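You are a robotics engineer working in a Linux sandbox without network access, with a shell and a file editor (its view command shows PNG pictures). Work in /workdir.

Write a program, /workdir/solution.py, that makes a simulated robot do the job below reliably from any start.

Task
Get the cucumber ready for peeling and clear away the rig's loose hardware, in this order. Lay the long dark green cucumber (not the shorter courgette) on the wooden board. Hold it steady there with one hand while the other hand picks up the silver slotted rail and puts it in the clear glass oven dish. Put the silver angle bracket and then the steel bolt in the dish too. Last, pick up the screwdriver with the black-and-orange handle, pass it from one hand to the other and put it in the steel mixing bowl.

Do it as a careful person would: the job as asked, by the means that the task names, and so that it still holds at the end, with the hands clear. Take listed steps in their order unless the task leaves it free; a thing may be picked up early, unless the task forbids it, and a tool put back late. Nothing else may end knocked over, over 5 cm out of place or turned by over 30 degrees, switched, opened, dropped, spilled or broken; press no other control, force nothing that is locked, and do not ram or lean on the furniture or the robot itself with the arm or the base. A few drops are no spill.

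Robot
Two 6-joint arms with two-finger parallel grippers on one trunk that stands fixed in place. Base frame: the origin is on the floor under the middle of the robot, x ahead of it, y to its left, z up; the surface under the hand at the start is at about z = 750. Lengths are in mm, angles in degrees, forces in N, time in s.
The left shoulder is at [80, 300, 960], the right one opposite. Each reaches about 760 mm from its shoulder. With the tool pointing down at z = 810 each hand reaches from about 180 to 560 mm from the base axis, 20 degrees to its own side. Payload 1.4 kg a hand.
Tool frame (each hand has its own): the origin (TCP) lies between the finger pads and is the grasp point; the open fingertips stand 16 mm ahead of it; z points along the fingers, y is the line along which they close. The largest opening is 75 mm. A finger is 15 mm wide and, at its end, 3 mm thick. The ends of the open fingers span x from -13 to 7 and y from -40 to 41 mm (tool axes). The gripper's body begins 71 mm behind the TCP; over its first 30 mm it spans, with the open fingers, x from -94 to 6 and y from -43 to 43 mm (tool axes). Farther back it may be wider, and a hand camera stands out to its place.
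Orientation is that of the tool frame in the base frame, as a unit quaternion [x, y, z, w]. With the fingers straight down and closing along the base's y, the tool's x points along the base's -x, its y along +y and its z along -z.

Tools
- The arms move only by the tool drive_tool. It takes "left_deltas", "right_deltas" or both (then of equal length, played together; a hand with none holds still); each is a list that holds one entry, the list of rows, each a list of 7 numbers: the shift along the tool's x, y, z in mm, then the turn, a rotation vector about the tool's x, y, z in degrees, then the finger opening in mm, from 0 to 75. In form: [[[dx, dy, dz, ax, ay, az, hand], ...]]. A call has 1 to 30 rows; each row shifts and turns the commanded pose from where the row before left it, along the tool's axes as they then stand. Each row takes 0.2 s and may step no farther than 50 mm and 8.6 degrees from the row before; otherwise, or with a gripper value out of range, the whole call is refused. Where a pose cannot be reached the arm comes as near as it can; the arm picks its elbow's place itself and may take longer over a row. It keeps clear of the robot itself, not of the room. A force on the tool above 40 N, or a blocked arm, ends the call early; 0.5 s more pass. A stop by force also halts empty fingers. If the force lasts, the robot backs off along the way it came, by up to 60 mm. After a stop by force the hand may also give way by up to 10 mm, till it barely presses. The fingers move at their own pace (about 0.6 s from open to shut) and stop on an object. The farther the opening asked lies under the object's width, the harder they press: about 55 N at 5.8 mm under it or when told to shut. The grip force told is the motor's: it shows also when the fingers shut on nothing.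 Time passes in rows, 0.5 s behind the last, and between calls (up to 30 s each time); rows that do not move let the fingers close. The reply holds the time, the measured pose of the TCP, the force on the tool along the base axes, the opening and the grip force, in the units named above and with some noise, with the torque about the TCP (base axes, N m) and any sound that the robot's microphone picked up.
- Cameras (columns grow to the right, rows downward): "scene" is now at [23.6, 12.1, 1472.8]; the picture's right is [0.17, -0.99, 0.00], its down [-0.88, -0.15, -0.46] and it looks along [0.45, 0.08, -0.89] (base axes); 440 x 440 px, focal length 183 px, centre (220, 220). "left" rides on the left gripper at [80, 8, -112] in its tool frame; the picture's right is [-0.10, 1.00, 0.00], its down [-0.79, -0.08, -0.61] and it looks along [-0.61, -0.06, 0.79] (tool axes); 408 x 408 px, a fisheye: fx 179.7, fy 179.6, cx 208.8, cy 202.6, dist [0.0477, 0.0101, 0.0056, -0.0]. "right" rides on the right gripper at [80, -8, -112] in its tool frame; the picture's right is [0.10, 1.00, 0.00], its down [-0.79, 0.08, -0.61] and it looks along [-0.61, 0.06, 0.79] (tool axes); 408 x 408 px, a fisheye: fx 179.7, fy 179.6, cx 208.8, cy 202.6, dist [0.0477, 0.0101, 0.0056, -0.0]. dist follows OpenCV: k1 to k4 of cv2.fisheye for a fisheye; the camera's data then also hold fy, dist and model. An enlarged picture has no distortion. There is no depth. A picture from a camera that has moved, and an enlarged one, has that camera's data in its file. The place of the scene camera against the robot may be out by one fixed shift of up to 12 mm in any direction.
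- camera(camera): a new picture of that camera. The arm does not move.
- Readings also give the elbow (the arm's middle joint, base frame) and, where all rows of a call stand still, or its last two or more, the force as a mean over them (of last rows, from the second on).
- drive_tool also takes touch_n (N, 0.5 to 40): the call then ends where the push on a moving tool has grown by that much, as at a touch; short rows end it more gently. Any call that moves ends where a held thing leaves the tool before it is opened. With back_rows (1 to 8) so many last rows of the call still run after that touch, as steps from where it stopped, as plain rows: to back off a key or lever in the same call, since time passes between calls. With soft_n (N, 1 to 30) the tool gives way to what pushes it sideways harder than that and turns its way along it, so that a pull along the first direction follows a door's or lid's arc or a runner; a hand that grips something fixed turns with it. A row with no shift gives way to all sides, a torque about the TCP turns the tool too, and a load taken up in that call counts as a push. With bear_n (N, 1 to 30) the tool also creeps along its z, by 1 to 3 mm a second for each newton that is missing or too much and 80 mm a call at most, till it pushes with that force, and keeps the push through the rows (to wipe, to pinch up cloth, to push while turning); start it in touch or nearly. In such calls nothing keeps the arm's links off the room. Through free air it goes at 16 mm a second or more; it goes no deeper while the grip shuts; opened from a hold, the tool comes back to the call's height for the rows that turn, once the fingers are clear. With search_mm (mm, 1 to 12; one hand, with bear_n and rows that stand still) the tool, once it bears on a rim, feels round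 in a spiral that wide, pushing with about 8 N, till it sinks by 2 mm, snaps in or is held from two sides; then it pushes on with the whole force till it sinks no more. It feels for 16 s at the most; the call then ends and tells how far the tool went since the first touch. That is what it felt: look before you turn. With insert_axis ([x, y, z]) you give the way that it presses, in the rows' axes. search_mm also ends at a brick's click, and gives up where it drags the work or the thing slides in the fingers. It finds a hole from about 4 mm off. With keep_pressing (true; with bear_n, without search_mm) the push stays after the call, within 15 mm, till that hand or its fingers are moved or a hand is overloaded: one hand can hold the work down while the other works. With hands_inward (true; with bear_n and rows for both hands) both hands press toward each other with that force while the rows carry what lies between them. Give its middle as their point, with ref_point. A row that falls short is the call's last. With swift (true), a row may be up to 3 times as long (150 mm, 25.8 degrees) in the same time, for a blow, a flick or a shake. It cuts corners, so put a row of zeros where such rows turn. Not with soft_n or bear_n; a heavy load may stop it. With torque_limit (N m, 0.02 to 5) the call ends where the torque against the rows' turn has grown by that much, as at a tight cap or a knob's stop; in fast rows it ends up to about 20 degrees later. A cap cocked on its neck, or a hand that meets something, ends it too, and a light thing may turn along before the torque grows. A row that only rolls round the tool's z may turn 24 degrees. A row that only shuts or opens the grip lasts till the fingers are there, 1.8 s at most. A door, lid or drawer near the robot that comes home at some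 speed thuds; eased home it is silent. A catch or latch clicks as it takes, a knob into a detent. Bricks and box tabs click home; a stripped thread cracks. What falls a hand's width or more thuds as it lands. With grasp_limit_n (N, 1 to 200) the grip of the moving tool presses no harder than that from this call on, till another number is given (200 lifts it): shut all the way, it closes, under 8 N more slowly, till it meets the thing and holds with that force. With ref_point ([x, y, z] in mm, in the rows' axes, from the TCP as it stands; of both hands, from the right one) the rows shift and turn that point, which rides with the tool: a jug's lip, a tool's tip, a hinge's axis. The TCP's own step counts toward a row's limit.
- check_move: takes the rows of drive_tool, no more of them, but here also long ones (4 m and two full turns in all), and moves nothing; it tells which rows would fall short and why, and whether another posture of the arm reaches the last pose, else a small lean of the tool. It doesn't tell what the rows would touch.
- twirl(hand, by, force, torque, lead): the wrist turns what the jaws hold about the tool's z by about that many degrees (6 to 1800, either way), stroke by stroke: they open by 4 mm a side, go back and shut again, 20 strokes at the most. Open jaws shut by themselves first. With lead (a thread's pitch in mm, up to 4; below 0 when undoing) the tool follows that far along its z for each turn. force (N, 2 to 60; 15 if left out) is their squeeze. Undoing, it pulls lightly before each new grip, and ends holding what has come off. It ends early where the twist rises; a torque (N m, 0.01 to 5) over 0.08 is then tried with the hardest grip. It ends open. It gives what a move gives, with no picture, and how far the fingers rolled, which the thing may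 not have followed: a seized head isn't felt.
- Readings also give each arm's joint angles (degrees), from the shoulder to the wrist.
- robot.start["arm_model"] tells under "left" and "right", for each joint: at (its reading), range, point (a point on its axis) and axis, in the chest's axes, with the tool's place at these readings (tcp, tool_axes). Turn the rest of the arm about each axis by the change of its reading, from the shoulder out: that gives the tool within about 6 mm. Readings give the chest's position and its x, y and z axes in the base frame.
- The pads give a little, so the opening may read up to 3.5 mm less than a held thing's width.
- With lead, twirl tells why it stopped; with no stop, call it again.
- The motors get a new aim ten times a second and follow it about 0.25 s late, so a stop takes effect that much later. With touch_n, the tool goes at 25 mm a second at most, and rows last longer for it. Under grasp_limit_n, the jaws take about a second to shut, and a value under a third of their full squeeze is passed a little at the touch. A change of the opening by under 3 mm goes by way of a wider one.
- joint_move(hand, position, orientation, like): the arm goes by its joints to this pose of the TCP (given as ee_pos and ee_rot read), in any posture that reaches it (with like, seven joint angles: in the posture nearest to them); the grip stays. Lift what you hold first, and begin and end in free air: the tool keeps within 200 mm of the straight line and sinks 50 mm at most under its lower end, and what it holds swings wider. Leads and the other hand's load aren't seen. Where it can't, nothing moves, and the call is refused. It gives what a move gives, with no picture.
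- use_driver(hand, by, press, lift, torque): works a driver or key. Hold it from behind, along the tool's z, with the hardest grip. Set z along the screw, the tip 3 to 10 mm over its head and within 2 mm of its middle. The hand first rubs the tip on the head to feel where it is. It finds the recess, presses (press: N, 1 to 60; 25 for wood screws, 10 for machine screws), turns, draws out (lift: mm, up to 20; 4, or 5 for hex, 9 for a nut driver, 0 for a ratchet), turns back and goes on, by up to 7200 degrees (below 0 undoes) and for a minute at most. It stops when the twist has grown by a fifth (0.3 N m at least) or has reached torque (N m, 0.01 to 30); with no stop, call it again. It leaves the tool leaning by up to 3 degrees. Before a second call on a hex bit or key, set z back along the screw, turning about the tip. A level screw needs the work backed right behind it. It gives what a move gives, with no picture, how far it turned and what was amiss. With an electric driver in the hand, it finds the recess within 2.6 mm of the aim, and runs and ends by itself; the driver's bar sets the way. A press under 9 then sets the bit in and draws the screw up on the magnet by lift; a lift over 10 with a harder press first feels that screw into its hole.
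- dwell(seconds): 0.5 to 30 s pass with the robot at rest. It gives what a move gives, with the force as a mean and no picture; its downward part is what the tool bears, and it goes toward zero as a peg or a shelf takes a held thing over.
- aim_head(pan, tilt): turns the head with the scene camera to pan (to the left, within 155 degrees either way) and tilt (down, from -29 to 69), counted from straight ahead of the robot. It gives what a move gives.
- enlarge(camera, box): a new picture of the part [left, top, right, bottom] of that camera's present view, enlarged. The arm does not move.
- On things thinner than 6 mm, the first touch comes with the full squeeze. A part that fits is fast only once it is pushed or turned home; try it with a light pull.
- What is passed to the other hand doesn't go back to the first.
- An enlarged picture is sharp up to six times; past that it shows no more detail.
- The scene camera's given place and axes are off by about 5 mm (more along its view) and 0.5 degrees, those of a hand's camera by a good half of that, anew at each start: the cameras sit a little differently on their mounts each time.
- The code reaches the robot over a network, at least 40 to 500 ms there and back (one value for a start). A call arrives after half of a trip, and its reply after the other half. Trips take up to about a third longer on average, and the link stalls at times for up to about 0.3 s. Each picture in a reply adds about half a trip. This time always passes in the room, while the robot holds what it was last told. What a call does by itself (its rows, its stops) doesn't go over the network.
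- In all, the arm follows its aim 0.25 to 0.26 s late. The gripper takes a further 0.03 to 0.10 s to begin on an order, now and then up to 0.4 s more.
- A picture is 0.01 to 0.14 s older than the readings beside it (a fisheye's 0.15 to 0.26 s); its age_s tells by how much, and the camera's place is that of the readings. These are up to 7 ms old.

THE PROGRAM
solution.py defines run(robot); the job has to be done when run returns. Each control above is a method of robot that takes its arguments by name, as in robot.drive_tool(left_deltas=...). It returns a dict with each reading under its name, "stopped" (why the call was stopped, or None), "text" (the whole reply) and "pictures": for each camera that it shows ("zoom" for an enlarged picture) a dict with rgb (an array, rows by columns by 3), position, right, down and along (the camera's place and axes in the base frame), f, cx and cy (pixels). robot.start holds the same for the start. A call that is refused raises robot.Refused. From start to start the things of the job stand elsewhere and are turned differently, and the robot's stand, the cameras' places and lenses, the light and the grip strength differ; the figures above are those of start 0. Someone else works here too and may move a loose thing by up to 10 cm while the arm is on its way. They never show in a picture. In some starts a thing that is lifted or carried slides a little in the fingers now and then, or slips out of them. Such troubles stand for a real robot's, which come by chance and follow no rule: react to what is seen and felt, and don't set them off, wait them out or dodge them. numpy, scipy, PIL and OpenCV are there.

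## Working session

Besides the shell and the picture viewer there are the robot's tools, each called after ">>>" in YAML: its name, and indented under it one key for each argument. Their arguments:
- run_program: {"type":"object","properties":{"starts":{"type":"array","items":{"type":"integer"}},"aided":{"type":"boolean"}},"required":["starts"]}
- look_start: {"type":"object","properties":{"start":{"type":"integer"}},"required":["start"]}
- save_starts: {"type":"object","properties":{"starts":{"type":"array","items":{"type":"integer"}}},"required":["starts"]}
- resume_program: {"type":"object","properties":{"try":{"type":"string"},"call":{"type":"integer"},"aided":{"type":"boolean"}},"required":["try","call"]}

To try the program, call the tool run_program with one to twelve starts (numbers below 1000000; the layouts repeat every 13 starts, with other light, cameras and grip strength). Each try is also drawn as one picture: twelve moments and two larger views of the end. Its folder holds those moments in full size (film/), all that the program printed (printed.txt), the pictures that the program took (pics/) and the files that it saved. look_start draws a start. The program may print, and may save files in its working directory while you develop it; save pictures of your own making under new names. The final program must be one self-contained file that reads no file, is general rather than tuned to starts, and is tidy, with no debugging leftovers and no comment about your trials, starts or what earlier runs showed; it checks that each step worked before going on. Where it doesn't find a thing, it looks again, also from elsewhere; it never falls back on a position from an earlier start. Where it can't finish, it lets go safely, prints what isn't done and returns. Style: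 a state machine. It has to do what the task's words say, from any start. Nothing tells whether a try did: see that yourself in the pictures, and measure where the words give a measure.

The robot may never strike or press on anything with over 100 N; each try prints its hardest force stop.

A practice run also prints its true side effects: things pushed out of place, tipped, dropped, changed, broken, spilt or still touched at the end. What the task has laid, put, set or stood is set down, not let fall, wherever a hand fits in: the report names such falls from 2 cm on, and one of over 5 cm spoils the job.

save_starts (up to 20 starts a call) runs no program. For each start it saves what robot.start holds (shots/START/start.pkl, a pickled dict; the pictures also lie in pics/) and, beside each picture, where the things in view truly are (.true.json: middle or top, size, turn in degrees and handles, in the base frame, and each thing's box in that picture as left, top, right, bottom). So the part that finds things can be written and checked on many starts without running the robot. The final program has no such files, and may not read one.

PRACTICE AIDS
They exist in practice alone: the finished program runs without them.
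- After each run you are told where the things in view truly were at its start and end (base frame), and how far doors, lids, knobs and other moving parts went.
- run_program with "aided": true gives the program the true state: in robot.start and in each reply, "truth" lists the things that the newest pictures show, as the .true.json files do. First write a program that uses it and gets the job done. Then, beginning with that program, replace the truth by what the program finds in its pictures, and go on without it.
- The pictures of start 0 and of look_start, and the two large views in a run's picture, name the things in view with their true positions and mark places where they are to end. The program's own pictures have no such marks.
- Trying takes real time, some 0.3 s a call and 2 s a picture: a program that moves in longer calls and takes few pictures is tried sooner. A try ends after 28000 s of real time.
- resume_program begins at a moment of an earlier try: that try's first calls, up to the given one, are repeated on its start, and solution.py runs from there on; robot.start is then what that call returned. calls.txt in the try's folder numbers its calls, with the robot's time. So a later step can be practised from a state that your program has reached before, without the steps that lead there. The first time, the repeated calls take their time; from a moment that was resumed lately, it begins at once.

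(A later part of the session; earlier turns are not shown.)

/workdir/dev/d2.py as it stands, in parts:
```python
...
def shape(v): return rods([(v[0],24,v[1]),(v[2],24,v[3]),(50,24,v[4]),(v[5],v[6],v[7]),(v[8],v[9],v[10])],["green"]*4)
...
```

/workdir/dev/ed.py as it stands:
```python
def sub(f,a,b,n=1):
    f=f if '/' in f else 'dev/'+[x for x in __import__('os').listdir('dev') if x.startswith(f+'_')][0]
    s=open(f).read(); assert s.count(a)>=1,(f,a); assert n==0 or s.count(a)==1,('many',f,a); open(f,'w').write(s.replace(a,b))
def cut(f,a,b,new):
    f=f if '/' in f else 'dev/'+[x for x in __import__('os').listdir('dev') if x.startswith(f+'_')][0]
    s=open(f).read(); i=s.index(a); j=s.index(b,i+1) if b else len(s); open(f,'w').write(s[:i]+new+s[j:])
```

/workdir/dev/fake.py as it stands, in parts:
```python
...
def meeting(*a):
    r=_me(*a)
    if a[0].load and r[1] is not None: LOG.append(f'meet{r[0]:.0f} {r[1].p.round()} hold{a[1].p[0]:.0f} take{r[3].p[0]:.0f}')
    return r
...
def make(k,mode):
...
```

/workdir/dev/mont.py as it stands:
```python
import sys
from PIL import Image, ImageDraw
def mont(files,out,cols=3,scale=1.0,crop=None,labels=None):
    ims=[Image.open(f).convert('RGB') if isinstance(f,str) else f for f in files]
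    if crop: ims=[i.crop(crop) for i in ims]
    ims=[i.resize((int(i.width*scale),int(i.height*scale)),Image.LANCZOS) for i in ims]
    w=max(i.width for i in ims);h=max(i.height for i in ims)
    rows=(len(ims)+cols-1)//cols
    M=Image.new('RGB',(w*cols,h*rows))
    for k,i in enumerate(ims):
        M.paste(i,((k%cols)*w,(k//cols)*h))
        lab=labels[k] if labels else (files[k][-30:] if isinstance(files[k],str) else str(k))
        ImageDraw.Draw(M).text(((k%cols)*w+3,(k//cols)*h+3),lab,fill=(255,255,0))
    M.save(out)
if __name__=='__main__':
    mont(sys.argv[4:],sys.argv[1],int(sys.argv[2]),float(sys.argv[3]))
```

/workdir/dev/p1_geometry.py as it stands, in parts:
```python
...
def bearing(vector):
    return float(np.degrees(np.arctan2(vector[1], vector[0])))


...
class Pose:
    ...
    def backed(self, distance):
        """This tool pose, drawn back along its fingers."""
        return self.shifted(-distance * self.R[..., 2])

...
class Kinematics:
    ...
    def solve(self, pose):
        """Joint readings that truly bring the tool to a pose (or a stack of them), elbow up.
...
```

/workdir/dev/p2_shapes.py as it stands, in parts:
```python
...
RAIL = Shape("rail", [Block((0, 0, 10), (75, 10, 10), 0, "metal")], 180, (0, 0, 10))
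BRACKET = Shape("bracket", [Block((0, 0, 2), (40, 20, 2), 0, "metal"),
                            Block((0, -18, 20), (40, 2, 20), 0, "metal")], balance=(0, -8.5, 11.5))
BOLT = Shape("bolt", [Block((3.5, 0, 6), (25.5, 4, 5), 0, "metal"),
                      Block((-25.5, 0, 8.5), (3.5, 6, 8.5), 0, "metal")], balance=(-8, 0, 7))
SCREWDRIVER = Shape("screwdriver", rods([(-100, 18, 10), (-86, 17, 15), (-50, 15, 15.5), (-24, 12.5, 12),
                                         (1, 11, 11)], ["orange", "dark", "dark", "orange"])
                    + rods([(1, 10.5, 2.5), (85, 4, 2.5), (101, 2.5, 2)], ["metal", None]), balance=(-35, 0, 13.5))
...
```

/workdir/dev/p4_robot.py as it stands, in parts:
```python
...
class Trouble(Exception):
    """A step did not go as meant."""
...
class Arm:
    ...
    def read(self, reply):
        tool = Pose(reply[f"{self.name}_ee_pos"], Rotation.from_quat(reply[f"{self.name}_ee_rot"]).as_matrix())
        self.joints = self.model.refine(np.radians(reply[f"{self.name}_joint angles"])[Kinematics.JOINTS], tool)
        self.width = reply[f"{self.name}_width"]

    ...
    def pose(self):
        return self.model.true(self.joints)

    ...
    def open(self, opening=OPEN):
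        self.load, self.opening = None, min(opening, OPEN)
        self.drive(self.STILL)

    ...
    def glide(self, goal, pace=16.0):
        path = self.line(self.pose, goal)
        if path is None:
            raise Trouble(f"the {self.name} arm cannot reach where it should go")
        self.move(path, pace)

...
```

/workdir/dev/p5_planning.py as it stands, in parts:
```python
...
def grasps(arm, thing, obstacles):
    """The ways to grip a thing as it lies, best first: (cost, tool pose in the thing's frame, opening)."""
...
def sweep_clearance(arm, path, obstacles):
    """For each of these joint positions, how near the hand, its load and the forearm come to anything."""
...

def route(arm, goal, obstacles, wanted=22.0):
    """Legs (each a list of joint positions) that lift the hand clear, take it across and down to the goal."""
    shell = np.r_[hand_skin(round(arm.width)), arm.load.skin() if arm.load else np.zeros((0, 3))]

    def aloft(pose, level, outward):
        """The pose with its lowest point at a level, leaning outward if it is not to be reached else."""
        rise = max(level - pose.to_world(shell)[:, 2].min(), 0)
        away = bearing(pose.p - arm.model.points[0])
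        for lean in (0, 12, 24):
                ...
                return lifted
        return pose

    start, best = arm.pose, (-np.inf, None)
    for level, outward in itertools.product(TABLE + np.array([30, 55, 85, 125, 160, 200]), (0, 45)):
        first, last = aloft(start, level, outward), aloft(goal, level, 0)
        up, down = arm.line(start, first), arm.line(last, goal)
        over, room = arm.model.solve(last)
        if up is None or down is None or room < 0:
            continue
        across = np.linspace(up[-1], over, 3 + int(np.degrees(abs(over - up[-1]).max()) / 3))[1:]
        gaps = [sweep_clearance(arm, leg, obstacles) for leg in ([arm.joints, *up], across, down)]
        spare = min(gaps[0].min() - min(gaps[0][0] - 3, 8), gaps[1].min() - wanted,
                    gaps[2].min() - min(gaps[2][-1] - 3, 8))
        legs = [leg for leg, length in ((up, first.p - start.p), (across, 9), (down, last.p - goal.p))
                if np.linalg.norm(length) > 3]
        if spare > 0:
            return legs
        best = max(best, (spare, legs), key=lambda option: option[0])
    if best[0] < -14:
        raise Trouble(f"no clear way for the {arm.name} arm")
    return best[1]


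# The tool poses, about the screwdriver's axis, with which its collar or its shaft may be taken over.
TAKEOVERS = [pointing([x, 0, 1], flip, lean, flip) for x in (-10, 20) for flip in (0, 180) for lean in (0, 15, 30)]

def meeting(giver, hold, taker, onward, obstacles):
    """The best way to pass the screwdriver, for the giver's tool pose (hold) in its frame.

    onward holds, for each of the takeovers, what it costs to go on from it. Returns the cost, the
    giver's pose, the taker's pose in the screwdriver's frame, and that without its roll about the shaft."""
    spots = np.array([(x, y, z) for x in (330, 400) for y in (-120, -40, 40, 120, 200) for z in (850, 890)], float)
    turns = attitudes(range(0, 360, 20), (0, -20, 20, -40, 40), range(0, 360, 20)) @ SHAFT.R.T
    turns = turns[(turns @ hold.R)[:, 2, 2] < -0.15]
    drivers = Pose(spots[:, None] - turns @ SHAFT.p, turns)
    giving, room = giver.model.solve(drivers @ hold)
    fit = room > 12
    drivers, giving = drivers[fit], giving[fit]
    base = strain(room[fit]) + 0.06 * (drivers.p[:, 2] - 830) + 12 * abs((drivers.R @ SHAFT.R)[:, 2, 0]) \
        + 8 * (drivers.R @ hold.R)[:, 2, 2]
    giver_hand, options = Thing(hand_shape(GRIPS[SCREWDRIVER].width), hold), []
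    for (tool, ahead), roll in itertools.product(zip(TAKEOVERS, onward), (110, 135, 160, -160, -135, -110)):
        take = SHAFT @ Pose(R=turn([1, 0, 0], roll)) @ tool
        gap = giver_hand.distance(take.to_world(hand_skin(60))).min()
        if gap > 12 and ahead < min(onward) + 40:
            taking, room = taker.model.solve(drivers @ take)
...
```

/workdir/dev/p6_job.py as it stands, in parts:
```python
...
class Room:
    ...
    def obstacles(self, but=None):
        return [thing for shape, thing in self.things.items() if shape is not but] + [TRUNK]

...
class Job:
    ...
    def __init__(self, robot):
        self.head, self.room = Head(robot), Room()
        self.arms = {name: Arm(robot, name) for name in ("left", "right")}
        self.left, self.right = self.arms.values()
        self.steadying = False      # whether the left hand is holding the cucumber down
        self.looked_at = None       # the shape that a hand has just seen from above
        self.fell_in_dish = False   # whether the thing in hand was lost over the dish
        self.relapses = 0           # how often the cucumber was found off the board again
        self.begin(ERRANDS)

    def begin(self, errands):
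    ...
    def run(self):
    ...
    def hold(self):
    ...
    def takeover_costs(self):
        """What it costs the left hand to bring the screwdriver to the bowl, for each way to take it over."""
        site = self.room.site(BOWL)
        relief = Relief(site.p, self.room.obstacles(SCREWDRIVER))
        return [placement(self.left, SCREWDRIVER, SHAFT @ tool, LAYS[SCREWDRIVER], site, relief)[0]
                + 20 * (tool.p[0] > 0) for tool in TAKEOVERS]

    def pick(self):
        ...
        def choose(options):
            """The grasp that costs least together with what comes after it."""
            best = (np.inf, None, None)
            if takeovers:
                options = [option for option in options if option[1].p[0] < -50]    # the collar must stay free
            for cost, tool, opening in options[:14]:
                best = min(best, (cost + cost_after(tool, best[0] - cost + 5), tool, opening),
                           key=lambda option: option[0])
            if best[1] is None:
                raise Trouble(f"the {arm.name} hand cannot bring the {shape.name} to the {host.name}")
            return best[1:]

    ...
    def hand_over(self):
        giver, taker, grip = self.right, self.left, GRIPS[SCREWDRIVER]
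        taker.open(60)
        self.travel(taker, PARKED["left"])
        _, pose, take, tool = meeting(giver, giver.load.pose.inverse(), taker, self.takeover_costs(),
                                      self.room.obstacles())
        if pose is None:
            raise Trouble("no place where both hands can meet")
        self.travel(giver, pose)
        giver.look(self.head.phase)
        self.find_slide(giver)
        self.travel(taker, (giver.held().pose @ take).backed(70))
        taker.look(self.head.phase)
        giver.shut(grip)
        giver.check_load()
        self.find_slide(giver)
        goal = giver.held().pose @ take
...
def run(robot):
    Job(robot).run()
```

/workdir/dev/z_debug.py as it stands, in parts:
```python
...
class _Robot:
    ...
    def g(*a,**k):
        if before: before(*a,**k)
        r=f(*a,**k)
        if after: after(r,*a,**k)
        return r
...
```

```bash
cd /workdir; python dev/A.py 014 700
```

```text
014_start27 96:rail held [-1 -17 12] yaw0 tilt17/20 | 169:bolt descend [-4 -1 -0] yaw-180 tilt0/0 | 176:bolt held [-4 -1 1] yaw-179 tilt38/39 | 236:scre held [-1 0 9] yaw2 tilt145/51
014_start28 20:cucuNONE | 217:scre slide [1 0 -4 0 0 0] [-2 1 2] yaw-0 tilt60/60 | 238:scre held [2 2 9] yaw10 tilt74/57
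014_start29 168:TRUTH moved bolt [422.0, -170.0, 759.0] -> [460.0, -134.0, 759.0] -35.0 0 | 173:bolt descend [5 -52 -0] yaw-16 tilt0/0 | 263:scre held [2 -14 2] yaw-3 tilt128/52 | 278:TRUTH moved cross screwdriver [717.0, 245.0, 814.0] -> [727.0, 248.0, 819.0] 102.0 95
014_start30 207:scre slide [1 0 -3.5 0 0 0 ] [-3 -0 2] yaw0 tilt79/79 | 228:scre held [4 3 11] yaw-1 tilt145/45
014_start31 171:TRUTH moved bolt [422.0, -216.0, 759.0] -> [361.0, -205.0, 759.0] -15.0 0 | 176:bolt descend [63 9 -0] yaw-2 tilt0/0 | 266:scre held [-1 7 13] yaw-3 tilt125/45
014_start32 20:cucuNONE | 42:cucu held [-1 -1 15] yaw1 tilt19/4 | 234:scre held [2 -6 6] yaw0 tilt138/44
014_start33 242:scre held [5 -7 9] yaw3 tilt138/45
014_start34 243:scre held [1 -4 9] yaw4 tilt157/51
014_start35 162:brac held [-0 -2 7] yaw-0 tilt28/28 | 260:scre held [1 2 10] yaw-8 tilt74/56
014_start36 39:cucu held [3 -0 7] yaw0 tilt9/1 | 232:scre held [2 3 8] yaw4 tilt89/38
014_start37 229:scre held [-0 -6 -3] yaw-0 tilt59/60 | 230:scre slide [-2.6 0 -4.1 -0 0.5 0 ] [-1 -6 2] yaw0 tilt59/60 | 251:scre held [4 -7 11] yaw-2 tilt132/39
014_start38 20:cucuNONE | 42:cucu held [3 1 12] yaw-2 tilt22/9 | 100:rail held [-3 -9 9] yaw-0 tilt8/8 | 249:scre held [2 -6 6] yaw3 tilt145/52
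```

```bash
cd /workdir; dev/L 014_start27 70 120; dev/L 014_start38 22 62;  dev/L 014_start38 84 122
```

```text
[70] left glide [407 23 795] err [-0.7 0.2 -0.4] 0.2 F [-3.6, 2.6, 0.5]
[70] descend True [407 23 795] lean12 yaw-0 at [-7 -0 23] err [-2 1 0] yaw -0 tilt 0/0
[71] left look [0 0 0] [0 0 0] 
[73] left grip 0 -> 43.8 8.9
[74] left glide [407 22 789] err [-0.1 0.2 4.9] 0.0 F [-0.2, -1.3, 3.2]
[74] == PICK rail
[75] right travel [340 -260 920] lean0 yaw-0 err [-1.8 0 0.5] q [7 13 104 63 89 7]
[76] right look [-4.7 2.2 1.2] [0.4 -4.1 -0.3] 
[77] right travel [349 -138 838] lean0 yaw-4 err [0.5 -1.9 -0.1] q [24 32 97 55 91 27]
[78] right grip 75 -> 75.0 0.1
[79] right look [0.7 -0.9 0.6] [-0.2 0 -0 ] 
[80] notice rail True [349 -139 750] 176 v1.00 m0.98 err [1 -0 0] yaw 0 tilt 0/0
[80] notice bracket True [303 -212 750] 87 v1.00 m0.94 err [-0 1 0] yaw 0 tilt 0/0
[81] right grip 44 -> 43.9 0.0
[86] right feel [349 -139 794] left 0.0 err [-0.7 0.5 0.3]
[89] right feel [349 -139 768] left 0.0 err [0.3 -0.4 0.7]
[89] descend True [349 -139 768] lean0 yaw-4 at [0 0 18] err [1 -0 0] yaw 0 tilt 0/0
[90] right look [0 0 0] [0 0 0] 
[92] right grip 0 -> 19.5 58.1
[92] == PLACE rail
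[95] right travel [619 -256 855] lean18 yaw-90 err [2.8 -0.6 16 ] q [-0 60 44 60 90 89]
[96] right look [0 0 0] [0 0 0] held err [-1 -17 12] yaw 0 tilt 17/20
[97] notice dish True [625 -246 750] 90 v0.79 m0.92 err [2 2 0] yaw 0 tilt 0/0
[97] set_down [619 -256 779] lean18 yaw-90 low 758.2
[98] right glide [619 -256 855] err [-2.6 -0.6 -11.7] 1.7 F [-7.5, 0.2, -0.4]
[99] right glide [619 -256 855] err [-1.2 0.5 -4.9] 0.4 F [-6.1, -0.9, -1.8]
[100] right glide [618 -256 840] err [1.2 -1.1 2.7] 0.4 F [1.6, 0.1, 1.3]
[105] right feel [619 -256 791] left 0.0 err [0.4 0.1 -0.4]
[106] right glide [619 -256 775] err [3 0.2 6.3] 0.7 F [-2.5, -1.0, 2.0]
[107] right grip 34 -> 33.4 0.0
[108] right glide [628 -256 799] err [-5.2 -0.1 -7.3] 1.7 F [1.4, 1.4, -1.9]
[109] right glide [622 -256 852] err [0.2 0.1 1.1] 0.1 F [0.0, 0.5, -1.4]
[110] right grip 75 -> 75.0 0.2
[110] == CHECK rail
[111] right look [-3 1.4 -5.6] [-0.3 0.8 0.1] 
[112] notice rail True [627 -255 756] 90 v0.97 m0.94 err [-0 0 0] yaw -0 tilt 0/0
[113] left grip 75 -> 74.8 0.1
[114] left glide [406 23 860] err [-0.2 -0.3 -2.3] 0.2 F [-0.1, -0.6, -2.7]
[115] left travel [300 320 960] lean0 yaw-0 err [0.1 -1.3 0.2] q [-3 9 100 76 89 -10]
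[115] == FIND bracket
[115] == PICK bracket
[118] right travel [321 -213 849] lean0 yaw87 err [1.5 -0.2 3.6] q [24 16 118 49 90 -63]
[119] right grip 75 -> 75.0 0.1
[120] right look [2.7 -0.6 -0.8] [-0.1 0 -0.2] 
[22] left grip 75 -> 75.1 0.0
[23] left look [-0.1 -2.3 0.2] [-0.1 0.1 0 ] 
[24] notice cucumber True [406 314 750] -102 v0.97 m0.93 err [1 1 0] yaw 0 tilt 0/0
[25] left grip 75 -> 75.1 0.0
[26] left glide [407 321 843] err [-2.9 -0.7 -3 ] 0.4 F [2.1, -0.2, -1.4]
[27] left glide [406 321 831] err [1.4 0.2 3.3] 0.5 F [0.1, 0.8, 2.7]
[28] left feel [407 321 822] left 0.0 err [-0.8 0.7 -0.1]
[33] left glide [407 321 773] err [-2.5 -0.3 -1.8] 0.8 F [-1.7, 1.4, 2.3]
[33] left feel [407 321 773] left 0.0 err [-2.5 -0.3 -1.8]
[34] left glide [407 321 773] err [0.2 -0.4 -1.6] 0.2 F [2.0, 0.7, -1.8]
[35] left glide [407 321 773] err [0.3 0.2 0.8] 0.3 F [0.6, 0.8, -2.7]
[35] descend True [407 321 773] lean12 yaw78 at [-7 0 23] err [1 1 0] yaw 0 tilt 0/0
[36] left look [0.3 0.9 0.3] [0 0.1 -0 ] 
[38] left grip 0 -> 44.6 8.6
[38] == PLACE cucumber
[41] left travel [431 26 867] lean16 yaw2 err [-0.9 1 1.6] q [32 41 75 52 89 32]
[42] left look [0.8 3.7 -5.1] [1.2 0 0 ] held err [3 1 12] yaw -2 tilt 22/9
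[43] set_down [431 26 797] lean16 yaw2 low 772.0
[44] left glide [431 26 867] err [-0.7 0.4 -1.5] 0.5 F [-2.0, 2.3, -5.6]
[45] left glide [430 27 856] err [1.6 -2 2.4] 0.5 F [-0.4, 1.1, -1.1]
[46] left glide [430 27 847] err [-0.9 -0.2 -3 ] 0.3 F [-3.3, 2.3, -2.4]
[47] left glide [430 27 837] err [1.7 -0.5 2.6] 0.3 F [0.3, -0.2, -0.6]
[50] left feel [431 26 809] left 0.0 err [0.9 -0.3 0.5]
[51] left glide [431 26 790] err [0.8 -0.9 17.8] 0.4 F [3.0, -1.5, 6.1]
[52] left grip 57 -> 57.5 0.4
[53] left glide [431 25 823] err [6.8 -3.2 -9.4] 2.1 F [0.1, -0.3, -1.4]
[54] left glide [438 22 869] err [-1 -0.5 0.9] 0.2 F [-0.6, -0.4, -1.6]
[55] left grip 75 -> 75.1 0.0
[55] == CHECK cucumber
[56] left look [0.3 0.2 -0.3] [-0 0 0] 
[57] notice cucumber True [423 16 772] 180 v0.95 m0.92 err [3 1 0] yaw 1 tilt 0/0
[57] == FIND rail
[57] == HOLD rail
[58] left travel [430 16 865] lean12 yaw-0 err [0.6 -0.8 3.2] q [37 49 60 64 97 34]
[59] left grip 75 -> 75.1 0.0
[60] left look [0.5 0.2 -0.1] [-0.1 0.1 0.1] 
[61] notice cucumber True [423 16 772] 179 v0.97 m0.94 err [3 1 0] yaw 0 tilt 0/0
[62] left grip 75 -> 75.1 0.1
[84] right glide [371 -223 839] err [-0.5 -0.3 -0.3] 0.3 F [0.8, 1.3, -0.3]
[89] right feel [371 -223 794] left 0.0 err [-0.2 -0.4 -0.4]
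[91] right glide [371 -223 777] err [-3.5 0.7 -2.2] 1.1 F [-1.7, -0.3, 1.7]
[92] right glide [371 -223 769] err [3.3 0.5 1.9] 0.6 F [-0.6, 0.8, 1.7]
[92] right feel [371 -223 769] left 0.0 err [3.3 0.5 1.9]
[93] right glide [371 -223 769] err [-1.4 -0.2 -0.5] 0.3 F [0.1, -0.4, 1.8]
[93] descend True [371 -223 769] lean36 yaw-0 at [-64 0 19] err [-1 -2 0] yaw 0 tilt 0/0
[94] right look [0 0 0] [0 0 0] 
[96] right grip 0 -> 19.4 54.9
[96] == PLACE rail
[99] right travel [620 -303 853] lean37 yaw88 err [1.4 -0.1 -12.2] q [-7 58 51 57 53 -87]
[100] right look [0 0 0] [0 0 0] held err [-3 -9 9] yaw -0 tilt 8/8
[101] notice dish True [632 -248 750] 90 v0.77 m0.91 err [2 3 0] yaw -0 tilt 0/0
[101] set_down [620 -303 777] lean37 yaw88 low 758.0
[102] right glide [620 -303 853] err [-1.4 0.2 10.4] 0.3 F [9.9, -1.9, -0.3]
[103] right glide [620 -303 853] err [2.7 -0.2 5.4] 0.9 F [-0.1, -0.9, 1.9]
[106] right glide [621 -303 829] err [0.5 -0.5 -3.6] 0.3 F [1.9, -0.6, 0.3]
[110] right glide [620 -303 789] err [-2.5 0.3 -4.3] 0.7 F [-4.7, 0.7, 1.4]
[110] right feel [620 -303 789] left 0.0 err [-2.5 0.3 -4.3]
[111] right glide [620 -303 789] err [-0.1 -0.2 -2.9] 0.5 F [1.5, -0.1, -2.2]
[112] right glide [620 -303 789] err [0.3 -0.6 2.7] 0.2 F [-0.8, 0.3, -2.8]
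[113] right glide [620 -303 789] err [1.8 -0.8 -0.1] 0.4 F [8.1, -1.1, -1.6]
[114] right glide [620 -303 773] err [3.5 2.8 8.7] 1.6 F [1.3, -0.3, 2.5]
[115] right grip 33 -> 33.5 0.1
[116] right glide [623 -300 796] err [-1.9 0 -5 ] 0.8 F [0.5, -0.4, -2.1]
[117] right glide [621 -300 852] err [1 0.5 2.6] 0.3 F [-1.4, -0.1, -1.6]
[118] right grip 75 -> 74.5 0.1
[118] == CHECK rail
[119] right look [0 0 0] [0 0 0] 
[120] notice rail True [638 -231 756] 82 v0.73 m1.00 err [1 -6 0] yaw 0 tilt 0/0
[121] left grip 75 -> 74.8 0.1
[122] left glide [430 17 861] err [1.5 0.3 -2 ] 0.5 F [-0.6, 0.0, -2.0]
```

```bash
cd /workdir; cat dev/fake.py
```

```text
# kinematic dry run of the whole job: fake.py first last [mode] ; mode 0 = layouts as they are, 1 = one thing moved <=10cm, 2 = all small things re-turned
import sys,json,traceback
from lib import *
cv2.setNumThreads(1)
def layout(s):
    T={}
    for f in glob.glob(f'shots/{s%13}/pics/*.true.json'):
        t=json.load(open(f))
        for x in (t if isinstance(t,list) else t['things']):
            if 'centre' in x: T[x['name']]=x
    if 'sizing gauge' not in T: T['sizing gauge']=dict(centre=np.add(T['steel mixing bowl']['centre'],[-360,430,0]),yaw=90)
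    W={}
    for n,sh in SH.items():
        if NAMES[n][0] not in T: print('missing',s,n);continue
        t=T[NAMES[n][0]];W[sh]=Thing(sh,upright(*t['centre'][:2],750,t['yaw']+NAMES[n][1]))
    return W
class FakeRobot:
    def __init__(s,k): s.start=pickle.load(open(f'shots/{k%13}/start.pkl','rb'))
Head.__init__=lambda s,r:setattr(s,'phase',None)
LOG=[]
def _move(s,path,pace=0): s.joints=np.array(path[-1])
Arm.move=_move
def _open(s,o=OPEN): s.load=None;s.opening=s.width=min(o,OPEN)
Arm.open=_open
def _shut(s,g): s.opening=0;s.width=g.width if not(g is GRIPS[SCREWDRIVER] and s.name=='left') else 24;return True
Arm.shut=_shut
Arm.look=lambda s,p:None
Job.scene_map=Job.hand_map=lambda *a,**k:None
Job.find_slide=lambda *a,**k:None
Arm.find_fingertips=lambda s:None
Job.screwdriver_in_bowl=lambda *a:True
for _n in ('lies_where_put','still_there'): setattr(Job,_n,lambda *a,**k:True)
Job.inspect=lambda *a,**k:True
def _notice(room,shape,*a,**k):
    if shape not in room.things and shape in room.world: room.things[shape]=room.world[shape]
    return shape in room.things
Room.notice=_notice
_sd=Job.set_down
def _set(j,arm,goal,lay,*a):
    sh=arm.load.shape;P=goal@arm.load.pose;low=P.to_world(sh.skin)[:,2].min()-j.room.ground(P.p)
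    fall=(P.to_world(sh.balance)[2]-sh.balance[2]-j.room.ground(P.p))
    _sd(j,arm,goal,lay,*a);j.room.world[sh]=j.room.things[sh];LOG.append(f'{sh.name[:4]} {low:.0f}/{fall:.0f}')
Job.set_down=_set
_me=meeting
def meeting(*a):
    r=_me(*a)
    if a[0].load and r[1] is not None: LOG.append(f'meet{r[0]:.0f} {r[1].p.round()} hold{a[1].p[0]:.0f} take{r[3].p[0]:.0f}')
    return r
import lib;lib.meeting=meeting
def disturb(W,rng,sh,r=100,spin=25):
    for _ in range(200):
        t=W[sh];d=rng.uniform(0.3,1)*r*heading(rng.uniform(0,360));c=Thing(sh,Pose(t.pose.p+d,turn(UP,rng.uniform(-spin,spin))@t.pose.R))
        if c.pose.p[0]>250 and clearance(c.skin(),[o for k,o in W.items() if k is not sh]+[TRUNK])>3 and all(clearance(o.skin(),[c])>3 for k,o in W.items() if k is not sh) and abs(W[DISH].pose.to_local(c.pose.p)[:2]/[140,90]).max()>(sh is not DISH): W[sh]=c;return
def make(k,mode):
    rng=np.random.default_rng(k);W=layout(k);tag=''
    if mode==1: sh=list(GRIPS)[k//13%5];disturb(W,rng,sh);tag=sh.name
    if mode==2:
        for sh in GRIPS: disturb(W,rng,sh,60,180)
    if mode==3: sh=[BOARD,DISH,BOWL][k//13%3];disturb(W,rng,sh,100,15);tag=sh.name
    j=Job(FakeRobot(k));j.room.world=W;j.room.things=dict(W)
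    for a in j.arms.values():
        a.mount_known=a.calibrated=True;a.model.set_errors(np.r_[np.radians(rng.normal(0,[.4,.4,.4,2.5,2.5,2.5])),rng.normal(0,[7,7,3]),0,0,0])
    return j,tag
def one(a):
    k,mode=a;j,tag=make(k,mode);LOG.clear();t=time.process_time();import io
    with contextlib.redirect_stdout(io.StringIO()) as o:
        try: j.run()
        except Exception: print('CRASH',traceback.format_exc()[-400:])
    lines=list(dict.fromkeys(o.getvalue().split('\n')[:-1]))
    return k,lines==['The job is done.'],f'{k} L{k%13} {tag} {time.process_time()-t:.0f}s '+' '.join(LOG)+' | '+' '.join(l for l in lines if not l.startswith('Not d'))[:200]
if __name__=='__main__':
    import multiprocessing as mp
    a,b,mode=map(int,sys.argv[1:4]);R=mp.Pool(os.cpu_count()).map(one,[(k,mode) for k in range(a,b)],1)
    for k,ok,t in R:
        if not ok or len(sys.argv)>4: print(t)
    print(sum(r[1] for r in R),'of',len(R))
```

```bash
cd /workdir; for s in 23 24 25 26; do echo "=== $s"; grep -E "TROUBLE|DROP|== (FINISH|REVIEW)" runs/013_start$s/log.txt | sed 's/ [0-9]*s cpu[0-9]*\]/]/' | cut -c1-110 | uniq -f1 | head -24; done
```

```text
=== 23
[37]    TEXT DROP ('left', 'cucumber') [366.  98. 850.]
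[41] !! TROUBLE the cucumber slipped out of the left hand
[123]    TEXT DROP ('right', 'rail') [634. -95. 899.]
[127] !! TROUBLE the rail slipped out of the right hand
[137] !! TROUBLE the right hand cannot get at the rail
[235]    TEXT DROP ('right', 'screwdriver') [ 357. -278.  823.]
[239] !! TROUBLE the screwdriver slipped out of the right hand
[290]    TEXT DROP ('left', 'screwdriver') [611.  87. 915.]
[294] !! TROUBLE the screwdriver slipped out of the left hand
[385] !! TROUBLE no clear way for the right arm
[396] !! TROUBLE cannot see the screwdriver
[486] !! TROUBLE no clear way for the right arm
[497] !! TROUBLE cannot see the screwdriver
[497] == FINISH screwdriver
=== 24
[36]    TEXT DROP ('left', 'cucumber') [348. 301. 896.]
[40] !! TROUBLE the cucumber slipped out of the left hand
[123]    TEXT DROP ('right', 'rail') [ 618. -342.  857.]
[127] !! TROUBLE the rail slipped out of the right hand
[136] !! TROUBLE the right hand cannot get at the rail
[167]    TEXT DROP ('right', 'bracket') [ 552. -260.  870.]
[171] !! TROUBLE the bracket slipped out of the right hand
[271] !! TROUBLE the fingers do not get around the bracket
[298] !! TROUBLE the bracket is not where it was
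[370] == FINISH bracket
=== 25
[37]    TEXT DROP ('left', 'cucumber') [443.  94. 889.]
[41] !! TROUBLE the cucumber slipped out of the left hand
[134]    TEXT DROP ('right', 'rail') [ 619. -292.  835.]
[138] !! TROUBLE the rail slipped out of the right hand
[233]    TEXT DROP ('right', 'bracket') [ 601. -234.  839.]
[237] !! TROUBLE the bracket slipped out of the right hand
[267] !! TROUBLE the right hand cannot get at the bracket
[291]    TEXT DROP ('right', 'bolt') [ 645. -250.  868.]
[295] !! TROUBLE the bolt slipped out of the right hand
[305] !! TROUBLE the right hand cannot get at the bolt
[349]    TEXT DROP ('left', 'screwdriver') [643. 168. 900.]
[353] !! TROUBLE the screwdriver slipped out of the left hand
[356] == REVIEW screwdriver
[363] == FINISH screwdriver
=== 26
[37]    TEXT DROP ('left', 'cucumber') [469. 163. 906.]
[41] !! TROUBLE the cucumber slipped out of the left hand
[215]    TEXT DROP ('right', 'bolt') [ 342. -145.  811.]
[219] !! TROUBLE the bolt slipped out of the right hand
[339]    TEXT DROP ('left', 'screwdriver') [713. 182. 935.]
[343] !! TROUBLE the screwdriver slipped out of the left hand
[346] == REVIEW screwdriver
[353] == FINISH screwdriver
```

```bash
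cd /workdir; export OMP_NUM_THREADS=1; (python dev/fake.py 0 65 1; echo; python dev/fake.py 0 39 3) 2>&1 | cut -c1-260
```

```text
multiprocessing.pool.RemoteTraceback: 
"""
Traceback (most recent call last):
  File "/workdir/dev/fake.py", line 65, in one
    k,mode=a;j,tag=make(k,mode);LOG.clear();t=time.process_time();import io
                   ~~~~^^^^^^^^
  File "/workdir/dev/fake.py", line 56, in make
    if mode==1: sh=list(GRIPS)[k//13%5];disturb(W,rng,sh);tag=sh.name
                                        ~~~~~~~^^^^^^^^^^
  File "/workdir/dev/fake.py", line 53, in disturb
    if c.pose.p[0]>250 and clearance(c.skin(),[o for k,o in W.items() if k is not sh]+[TRUNK])>3 and all(clearance(o.skin(),[c])>3 for k,o in W.items() if k is not sh) and abs(W[DISH].pose.to_local(c.pose.p)[:2]/[140,90]).max()>(sh is not DISH): W[sh]=c;return
                                                                                                     ~~~^^^^^^^^^^^^^^^^^^^^^^^^^^^^^^^^^^^^^^^^^^^^^^^^^^^^^^^^^^^^^^^
  File "/workdir/dev/fake.py", line 53, in <genexpr>
    if c.pose.p[0]>250 and clearance(c.skin(),[o for k,o in W.items() if k is not sh]+[TRUNK])>3 and all(clearance(o.skin(),[c])>3 for k,o in W.items() if k is not sh) and abs(W[DISH].pose.to_local(c.pose.p)[:2]/[140,90]).max()>(sh is not DISH): W[sh]=c;return
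                                                                                                                   ~~~~~~^^
  File "/workdir/dev/p2_shapes.py", line 118, in skin
    return self.pose.to_world(self.shape.skin)
                              ^^^^^^^^^^^^^^^
  File "/workdir/dev/p2_shapes.py", line 96, in skin
    return np.concatenate([block.skin(12) for block in self.blocks])
                           ^^^^^^^^^^
AttributeError: 'Shell' object has no attribute 'skin'
"""

The above exception was the direct cause of the following exception:

Traceback (most recent call last):
  File "/workdir/dev/fake.py", line 73, in <module>
    a,b,mode=map(int,sys.argv[1:4]);R=mp.Pool(os.cpu_count()).map(one,[(k,mode) for k in range(a,b)],1)
                                      ~~~~~~~~~~~~~~~~~~~~~~~~~~~^^^^^^^^^^^^^^^^^^^^^^^^^^^^^^^^^^^^^^
AttributeError: 'Shell' object has no attribute 'skin'

multiprocessing.pool.RemoteTraceback: 
"""
Traceback (most recent call last):
  File "/workdir/dev/fake.py", line 65, in one
    k,mode=a;j,tag=make(k,mode);LOG.clear();t=time.process_time();import io
                   ~~~~^^^^^^^^
  File "/workdir/dev/fake.py", line 59, in make
    if mode==3: sh=[BOARD,DISH,BOWL][k//13%3];disturb(W,rng,sh,100,15);tag=sh.name
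                                              ~~~~~~~^^^^^^^^^^^^^^^^^
  File "/workdir/dev/fake.py", line 53, in disturb
    if c.pose.p[0]>250 and clearance(c.skin(),[o for k,o in W.items() if k is not sh]+[TRUNK])>3 and all(clearance(o.skin(),[c])>3 for k,o in W.items() if k is not sh) and abs(W[DISH].pose.to_local(c.pose.p)[:2]/[140,90]).max()>(sh is not DISH): W[sh]=c;return
                                                                                                     ~~~^^^^^^^^^^^^^^^^^^^^^^^^^^^^^^^^^^^^^^^^^^^^^^^^^^^^^^^^^^^^^^^
  File "/workdir/dev/fake.py", line 53, in <genexpr>
    if c.pose.p[0]>250 and clearance(c.skin(),[o for k,o in W.items() if k is not sh]+[TRUNK])>3 and all(clearance(o.skin(),[c])>3 for k,o in W.items() if k is not sh) and abs(W[DISH].pose.to_local(c.pose.p)[:2]/[140,90]).max()>(sh is not DISH): W[sh]=c;return
                                                                                                                   ~~~~~~^^
  File "/workdir/dev/p2_shapes.py", line 118, in skin
    return self.pose.to_world(self.shape.skin)
                              ^^^^^^^^^^^^^^^
  File "/workdir/dev/p2_shapes.py", line 96, in skin
    return np.concatenate([block.skin(12) for block in self.blocks])
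                           ^^^^^^^^^^
AttributeError: 'Shell' object has no attribute 'skin'
"""

The above exception was the direct cause of the following exception:

Traceback (most recent call last):
  File "/workdir/dev/fake.py", line 73, in <module>
    a,b,mode=map(int,sys.argv[1:4]);R=mp.Pool(os.cpu_count()).map(one,[(k,mode) for k in range(a,b)],1)
                                      ~~~~~~~~~~~~~~~~~~~~~~~~~~~^^^^^^^^^^^^^^^^^^^^^^^^^^^^^^^^^^^^^^
AttributeError: 'Shell' object has no attribute 'skin'
```

```bash
cd /workdir; export OMP_NUM_THREADS=1; sed -i 's/^cv2.setNumThreads(1)$/cv2.setNumThreads(1);Shell.skin=lambda s,k:s.cloud/' dev/fake.py; (python dev/fake.py 0 65 1; echo; python dev/fake.py 0 39 3) 2>&1 | tail -40 | cut -c1-260
```

```text
Still running in the background as job /tmp/bash_jobs.1000/a24d717bbb49 (pid 5371).
```

```bash
J=/tmp/bash_jobs.1000/a24d717bbb49; cat $J/rc 2>/dev/null; cat $J/stdout; ps aux | grep fake.py | head
```

```text
0
12 L12 cucumber 21s cucu 0/-1 rail 1/2 brac 0/3 bolt 3/4 meet19 [393. -99. 851.] hold-66 take-10 scre 3/27 | Setback: the right arm cannot reach where it should go. The job is done.
33 L7 bracket 19s cucu 0/-1 rail 4/8 brac 0/8 bolt -0/6 meet18 [393. -99. 851.] hold-66 take-10 scre 3/27 | Setback: the right arm cannot reach where it should go. The job is done.
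37 L11 bracket 42s cucu 0/-1 rail 1/2 brac 0/3 bolt 0/7 meet18 [436. 132. 851.] hold-76 take-10 meet18 [436. 132. 851.] hold-76 take-10 meet18 [436. 132. 851.] hold-76 take-10 meet18 [436. 132. 851.] hold-76 take-10 meet18 [436. 132. 851.] hold-76 take-10 meet
51 L12 bolt 16s cucu 0/-1 rail 1/2 brac 0/3 bolt 5/6 meet20 [393. -99. 851.] hold-66 take-10 scre 5/29 | Setback: the right arm cannot reach where it should go. The job is done.
58 L6 screwdriver 20s cucu 0/-1 rail 5/8 brac -0/4 bolt 5/7 | Setback: the right hand cannot bring the screwdriver to the bowl.
60 of 65

0 L0 board 16s cucu 0/-1 rail 6/9 brac 3/14 bolt 10/12 meet31 [383.   0. 852.] hold-66 take-10 scre 6/38 | Setback: the right arm cannot reach where it should go. The job is done.
16 L3 dish 19s cucu 0/-1 rail 26/37 brac 12/19 bolt -0/6 meet30 [393. -99. 851.] hold-66 take-10 scre 6/38 | Setback: the right arm cannot reach where it should go. The job is done.
33 L7 bowl 17s cucu 0/-1 rail 3/5 brac 3/7 bolt 0/8 meet13 [393. -99. 851.] hold-66 take-10 scre -1/23 | Setback: the right arm cannot reach where it should go. The job is done.
37 L11 bowl 33s cucu 0/-1 rail 1/2 brac 0/3 bolt 5/7 meet12 [436. 132. 851.] hold-76 take-10 meet12 [436. 132. 851.] hold-76 take-10 meet12 [436. 132. 851.] hold-76 take-10 meet12 [436. 132. 851.] hold-76 take-10 meet12 [436. 132. 851.] hold-76 take-10 meet12 
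35 of 39
agent     5497  0.0  0.0   4320  2676 ?        S    10:31   0:00 grep fake.py
```

```bash
cd /workdir; export OMP_NUM_THREADS=1; cat > dev/t2.py <<'E'
import sys,traceback
sys.argv=sys.argv[:1]+sys.argv[1:]
from fake import *
import lib
oi=Trouble.__init__
def ti(s,*a):
    oi(s,*a);st=traceback.extract_stack()[:-1];print('   ',a[0],'<-',' < '.join(f'{f.name}:{f.lineno}' for f in st[::-1][:4]))
Trouble.__init__=ti
for a in sys.argv[1:]:
    k,m=map(int,a.split(':'));j,tag=make(k,m);print(a,tag,{s.name:(t.pose.p[:2].round(),round(bearing(t.pose.R[:,0]))) for s,t in j.room.things.items() if s.name==tag});lib.SETBACKS=globals()['SETBACKS']=2
    j.run()
E
python dev/t2.py 12:1 37:1 58:1 16:3 2>&1 | grep -v "^Setback\|^Not" | uniq | cut -c1-200 | head -40; grep -n "giver.glide\|self.travel(giver\|self.travel(taker" dev/p6_job.py
```

```text
12:1 cucumber {'cucumber': (array([446., 301.]), -118)}
    the right arm cannot reach where it should go <- glide:153 < hand_over:472 < run:135 < <module>:11
The job is done.
37:1 bracket {'bracket': (array([ 397., -231.]), 178)}
    no clear way for the right arm <- route:170 < travel:260 < hand_over:453 < run:135
58:1 screwdriver {'screwdriver': (array([ 444., -315.]), 155)}
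    the right hand cannot bring the screwdriver to the bowl <- choose:432 < seize:274 < pick:438 < run:135
16:3 dish {'dish': (array([ 761., -267.]), 78)}
    the right arm cannot reach where it should go <- glide:153 < hand_over:472 < run:135 < <module>:11
The job is done.
448:        self.travel(taker, PARKED["left"])
453:        self.travel(giver, pose)
456:        self.travel(taker, (giver.held().pose @ take).backed(70))
472:        giver.glide(giver.pose.backed(70))
475:        self.travel(giver, PARKED["right"])
```

```bash
cd /workdir; export OMP_NUM_THREADS=1; cat > dev/t3.py <<'E'
from fake import *
j,tag=make(58,1);R=j.room
print({s.name:(t.pose.p[:2].round(),round(bearing(t.pose.R[:,0]))) for s,t in R.things.items()})
for s in (RAIL,BRACKET,BOLT): del R.things[s]
t=R.things[SCREWDRIVER]
for c,tool,o in grasps(j.right,t,R.obstacles(SCREWDRIVER)): print(round(c),tool.p.round(),tool.R[:,2].round(2),tool.R[:,0].round(1),o,round(meeting(j.right,tool,j.left,j.takeover_costs(),R.obstacles(SCREWDRIVER))[0],1))
print(np.round(j.takeover_costs()))
E
python dev/t3.py
```

```text
{'board': (array([307.,  70.]), 104), 'bowl': (array([660., 250.]), 90), 'dish': (array([ 637., -224.]), 81), 'gauge': (array([300., 680.]), 180), 'gourd': (array([ 332., -452.]), 151), 'cucumber': (array([302., 461.]), -2), 'screwdriver': (array([ 444., -315.]), 155), 'rail': (array([ 431., -172.]), 180), 'bracket': (array([ 430., -203.]), 180), 'bolt': (array([ 306., -169.]), -154)}
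3 [-14.   0.  19.] [-0.2  0.  -1. ] [ 1.  -0.  -0.2] 60 51.1
4 [-14.   0.  20.] [-0.4  0.  -0.9] [ 0.9 -0.  -0.4] 60 57.0
4 [-14.   0.  19.] [-0.6  0.  -0.8] [ 0.8 -0.  -0.6] 60 90.3
[31. 41. 48. 32. 32. 28. 54. 50. 63. 50. 49. 49.]
```

```bash
cd /workdir; export OMP_NUM_THREADS=1; cat > dev/t4.py <<'E'
from fake import *
import lib,inspect
src=open('dev/p5_planning.py').read();src=src[src.index('def route'):src.index('# The tool poses')]
src=src.replace("        if up is None or down is None or room < 0:\n","        if V: print(level,outward,up is None,down is None,room.round(),last.p.round())\n        if up is None or down is None or room < 0:\n").replace("        legs = [leg","        if V: print('    ',[(g.min().round(),g.argmin(),len(g)) for g in gaps])\n        legs = [leg")
lib.V=False;exec(src,lib.__dict__);r0=lib.route
def r(arm,goal,obs):
    try: return r0(arm,goal,obs)
    except Trouble:
        lib.V=True;print(arm.pose.p.round(),goal.p.round(),goal.R[:,2].round(2),np.degrees(arm.joints).round(),np.degrees(arm.model.solve(goal)[0]).round(),[(o.shape.name,sweep_clearance(arm,[arm.model.solve(goal)[0]],[o]).round()) for o in obs])
        try: r0(arm,goal,obs)
        finally: sys.exit()
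lib.route=r
j,tag=make(37,1);j.run()
E
python dev/t4.py | cut -c1-420
```

```text
[ 499. -367.  770.] [436. 132. 851.] [ 1.   0.2 -0.2] [ -8.  38. 105.  10.  89.  -9.] [ 60.  53. 112. -63. 141.  98.] [('board', array([40.])), ('bowl', array([40.])), ('dish', array([40.])), ('gauge', array([40.])), ('gourd', array([40.])), ('cucumber', array([36.])), ('rail', array([40.])), ('bracket', array([40.])), ('bolt', array([40.])), ('trunk', array([33.])), ('hand', array([40.])), ('arm', array([40.]))]
780.0 0 False False 20.0 [436. 132. 851.]
     [(np.float64(-0.0), np.int64(0), 4), (np.float64(-52.0), np.int64(17), 37), (np.float64(33.0), np.int64(0), 1)]
780.0 45 False False 20.0 [436. 132. 851.]
     [(np.float64(-6.0), np.int64(4), 6), (np.float64(-56.0), np.int64(17), 37), (np.float64(33.0), np.int64(0), 1)]
805.0 0 False False 20.0 [436. 132. 851.]
     [(np.float64(-0.0), np.int64(0), 6), (np.float64(-41.0), np.int64(18), 37), (np.float64(33.0), np.int64(0), 1)]
805.0 45 False False 20.0 [436. 132. 851.]
     [(np.float64(-6.0), np.int64(5), 7), (np.float64(-45.0), np.int64(18), 37), (np.float64(33.0), np.int64(0), 1)]
835.0 0 False False 20.0 [436. 132. 872.]
     [(np.float64(-0.0), np.int64(0), 9), (np.float64(-17.0), np.int64(20), 37), (np.float64(33.0), np.int64(1), 2)]
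835.0 45 False False 20.0 [436. 132. 872.]
     [(np.float64(-5.0), np.int64(5), 10), (np.float64(-20.0), np.int64(18), 37), (np.float64(33.0), np.int64(1), 2)]
875.0 0 False False 20.0 [436. 132. 912.]
     [(np.float64(-0.0), np.int64(0), 12), (np.float64(-12.0), np.int64(19), 37), (np.float64(33.0), np.int64(5), 6)]
875.0 45 False False 20.0 [436. 132. 912.]
     [(np.float64(-0.0), np.int64(0), 13), (np.float64(-16.0), np.int64(17), 37), (np.float64(33.0), np.int64(5), 6)]
910.0 0 False False 20.0 [436. 132. 947.]
     [(np.float64(-0.0), np.int64(0), 15), (np.float64(-9.0), np.int64(17), 37), (np.float64(30.0), np.int64(0), 9)]
910.0 45 False False 20.0 [436. 132. 947.]
     [(np.float64(-0.0), np.int64(0), 15), (np.float64(-8.0), np.int64(17), 37), (np.float64(30.0), np.int64(0), 9)]
950.0 0 False False 20.0 [436. 132. 987.]
     [(np.float64(-0.0), np.int64(0), 18), (np.float64(-1.0), np.int64(36), 37), (np.float64(2.0), np.int64(0), 12)]
950.0 45 False False 20.0 [436. 132. 987.]
     [(np.float64(-0.0), np.int64(0), 19), (np.float64(-1.0), np.int64(36), 37), (np.float64(2.0), np.int64(0), 12)]
```

```bash
cd /workdir; export OMP_NUM_THREADS=1; cat > /tmp/e.py <<'E'
exec(open('dev/ed.py').read())
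sub('p5','''def meeting(giver, hold, taker, onward, obstacles):
    """The best way to pass the screwdriver, for the giver's tool pose (hold) in its frame.

    onward holds, for each of the takeovers, what it costs to go on from it. Returns the cost, the
    giver's pose, the taker's pose in the screwdriver's frame, and that without its roll about the shaft."""
''','''def meeting(giver, hold, taker, onward, obstacles, shunned=()):
    """The best way to pass the screwdriver, for the giver's tool pose (hold) in its frame.

    onward holds, for each of the takeovers, what it costs to go on from it; the giver keeps away from
    the shunned poses. Returns the cost, the giver's pose, the taker's pose in the screwdriver's frame,
    and that without its roll about the shaft."""
''')
sub('p5','''    fit = room > 12
''','''    fit = (room > 12) & (giver.model.solve(drivers @ hold.backed(70))[1] > 4)
    for pose in shunned:
        fit &= abs(giving - giver.model.solve(pose)[0]).max(-1) > 0.25
''')
sub('p6','''        self.relapses = 0           # how often the cucumber was found off the board again
''','''        self.relapses = 0           # how often the cucumber was found off the board again
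        self.meetings = []          # the poses in which the right hand has tried to pass the screwdriver
''')
sub('p6','''                                      self.room.obstacles())
        if pose is None:
            raise Trouble("no place where both hands can meet")
''','''                                      self.room.obstacles(), self.meetings[-3:])
        if pose is None:
            self.meetings.clear()
            raise Trouble("no place where both hands can meet")
        self.meetings.append(pose)
''')
sub('p6','''            if takeovers:
                options = [option for option in options if option[1].p[0] < -50]    # the collar must stay free
''','''            if takeovers:       # leave the collar free for the other hand, if the handle can be had
                options = [option for option in options if option[1].p[0] < -50] or options
''')
E
python /tmp/e.py; python dev/t2.py 12:1 37:1 58:1 16:3 2>&1 | grep -v "^Setback\|^Not" | uniq | cut -c1-200 | head -40; python dev/fake.py 0 13 0 v | cut -c1-150
```

```text
12:1 cucumber {'cucumber': (array([446., 301.]), -118)}
The job is done.
37:1 bracket {'bracket': (array([ 397., -231.]), 178)}
    no clear way for the right arm <- route:170 < travel:261 < hand_over:456 < run:136
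The job is done.
58:1 screwdriver {'screwdriver': (array([ 444., -315.]), 155)}
The job is done.
16:3 dish {'dish': (array([ 761., -267.]), 78)}
The job is done.
0 L0  17s cucu 0/-1 rail 0/12 brac 1/15 bolt 8/16 meet30 [ 394. -100.  852.] hold-66 take-10 scre 6/38 | The job is done.
1 L1  22s cucu 0/-1 rail 3/5 brac 1/6 bolt 0/7 meet20 [462. 175. 851.] hold-66 take-10 scre 5/29 | The job is done.
2 L2  15s cucu 0/-1 rail 4/8 brac 0/12 bolt 1/8 meet45 [339. -66. 851.] hold-66 take-10 scre 8/40 | The job is done.
3 L3  18s cucu 0/-1 rail 1/13 brac -0/7 bolt -0/5 meet35 [ 394. -100.  852.] hold-66 take-10 scre 8/40 | The job is done.
4 L4  12s cucu 0/-1 rail 3/5 brac 0/4 bolt 3/3 meet44 [324. 197. 850.] hold-76 take-10 scre 7/39 | The job is done.
5 L5  15s cucu 0/-1 rail 6/10 brac 0/8 bolt 3/3 meet32 [336. 140. 852.] hold-66 take-10 scre 7/39 | The job is done.
6 L6  12s cucu 0/-1 rail 5/8 brac -0/4 bolt 5/7 meet18 [397. 197. 852.] hold-66 take-10 scre 3/27 | The job is done.
7 L7  19s cucu 0/-1 rail 3/5 brac 3/7 bolt 0/8 meet18 [ 401. -148.  850.] hold-76 take-10 scre -1/23 | The job is done.
8 L8  10s cucu 0/-1 rail 3/5 brac -0/4 bolt 4/5 meet55 [392.  95. 851.] hold-66 take20 scre 5/29 | The job is done.
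9 L9  18s cucu 0/-1 rail 6/9 brac 0/8 bolt 0/7 meet30 [ 394. -100.  852.] hold-66 take-10 scre 6/38 | The job is done.
10 L10  15s cucu 0/-1 rail 0/12 brac 0/12 bolt 5/7 meet19 [329. -69. 851.] hold-76 take-10 scre 6/29 | The job is done.
11 L11  18s cucu 0/-1 rail 1/2 brac 0/3 bolt 0/7 meet20 [403. 223. 851.] hold-76 take-10 scre -1/23 | The job is done.
12 L12  20s cucu 0/-1 rail 3/5 brac 1/6 bolt 0/7 meet17 [466. 118. 851.] hold-66 take-10 scre 3/27 | The job is done.
13 of 13
```

```bash
cd /workdir; export OMP_NUM_THREADS=1; cat > /tmp/e.py <<'E'
exec(open('dev/ed.py').read())
sub('p5','(giver.model.solve(drivers @ hold.backed(70))[1] > 4)','(giver.model.solve(drivers @ hold.backed(50))[1] > 1)')
sub('p6','giver.glide(giver.pose.backed(70))','giver.glide(giver.pose.backed(50))')
E
python /tmp/e.py; python dev/fake.py 0 13 0 v | cut -c1-150 | sed 's/cucu.*meet/meet/'; grep -h "right travel" runs/014_start3[34]/log.txt | tail -8 | cut -c1-150
```

```text
0 L0  16s meet30 [ 394. -100.  852.] hold-66 take-10 scre 6/38 | The job is done.
1 L1  21s meet20 [ 392. -145.  851.] hold-66 take-10 scre 5/29 | The job is done.
2 L2  13s meet45 [339. -66. 851.] hold-66 take-10 scre 8/40 | The job is done.
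3 L3  14s meet35 [ 394. -100.  852.] hold-66 take-10 scre 8/40 | The job is done.
4 L4  9s meet44 [324. 197. 850.] hold-76 take-10 scre 7/39 | The job is done.
5 L5  13s meet32 [336. 140. 852.] hold-66 take-10 scre 7/39 | The job is done.
6 L6  12s meet18 [ 394. -100.  852.] hold-66 take-10 scre 3/27 | The job is done.
7 L7  18s meet18 [ 401. -148.  850.] hold-76 take-10 scre -1/23 | The job is done.
8 L8  11s meet55 [392.  95. 851.] hold-66 take20 scre 5/29 | The job is done.
9 L9  16s meet30 [ 394. -100.  852.] hold-66 take-10 scre 6/38 | The job is done.
10 L10  15s meet19 [329. -69. 851.] hold-76 take-10 scre 6/29 | The job is done.
11 L11  17s meet20 [403. 223. 851.] hold-76 take-10 scre -1/23 | The job is done.
12 L12  15s meet17 [ 462. -145.  851.] hold-66 take-10 scre 3/27 | The job is done.
13 of 13
[161 258s cpu22]    right travel [ 301. -202.  838.] lean24 yaw29 err [1.9 0.8 2.1] q [ 22.  -5. 144.  16.  89.  -7.]
[179 286s cpu23]    right travel [ 674. -249.  856.] lean36 yaw-81 err [-0.7  4.2  0.4] q [  6.  59.  51.  38. 109.  76.]
[198 321s cpu28]    right travel [ 263. -400.  838.] lean0 yaw7 err [ 1.7 -0.4  0.8] q [-20.   8. 130.  41.  93. -27.]
[220 362s cpu32]    right travel [405. 198. 890.] lean80 yaw-175 err [-0.1  0.8 -0.2] q [ 47.  49. 104. -50.  45. -99.]
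[238 397s cpu34]    right travel [ 230. -450.  950.] lean0 yaw-0 err [ 1.9 -1.2 -0.9] q [-34.  -2. 114.  68.  93. -36.]
[264 446s cpu35]    right travel [ 230. -450.  950.] lean0 yaw-0 err [ 1.9 -1.2 -0.9] q [-34.  -2. 114.  68.  93. -36.]
[271 446s cpu38]    right travel [ 230. -450.  950.] lean0 yaw-0 err [ 1.9 -1.2 -0.9] q [-34.  -2. 114.  68.  93. -36.]
[271 446s cpu38]    right travel [ 230. -450.  950.] lean0 yaw-0 err [ 1.9 -1.2 -0.9] q [-34.  -2. 114.  68.  93. -36.]
```

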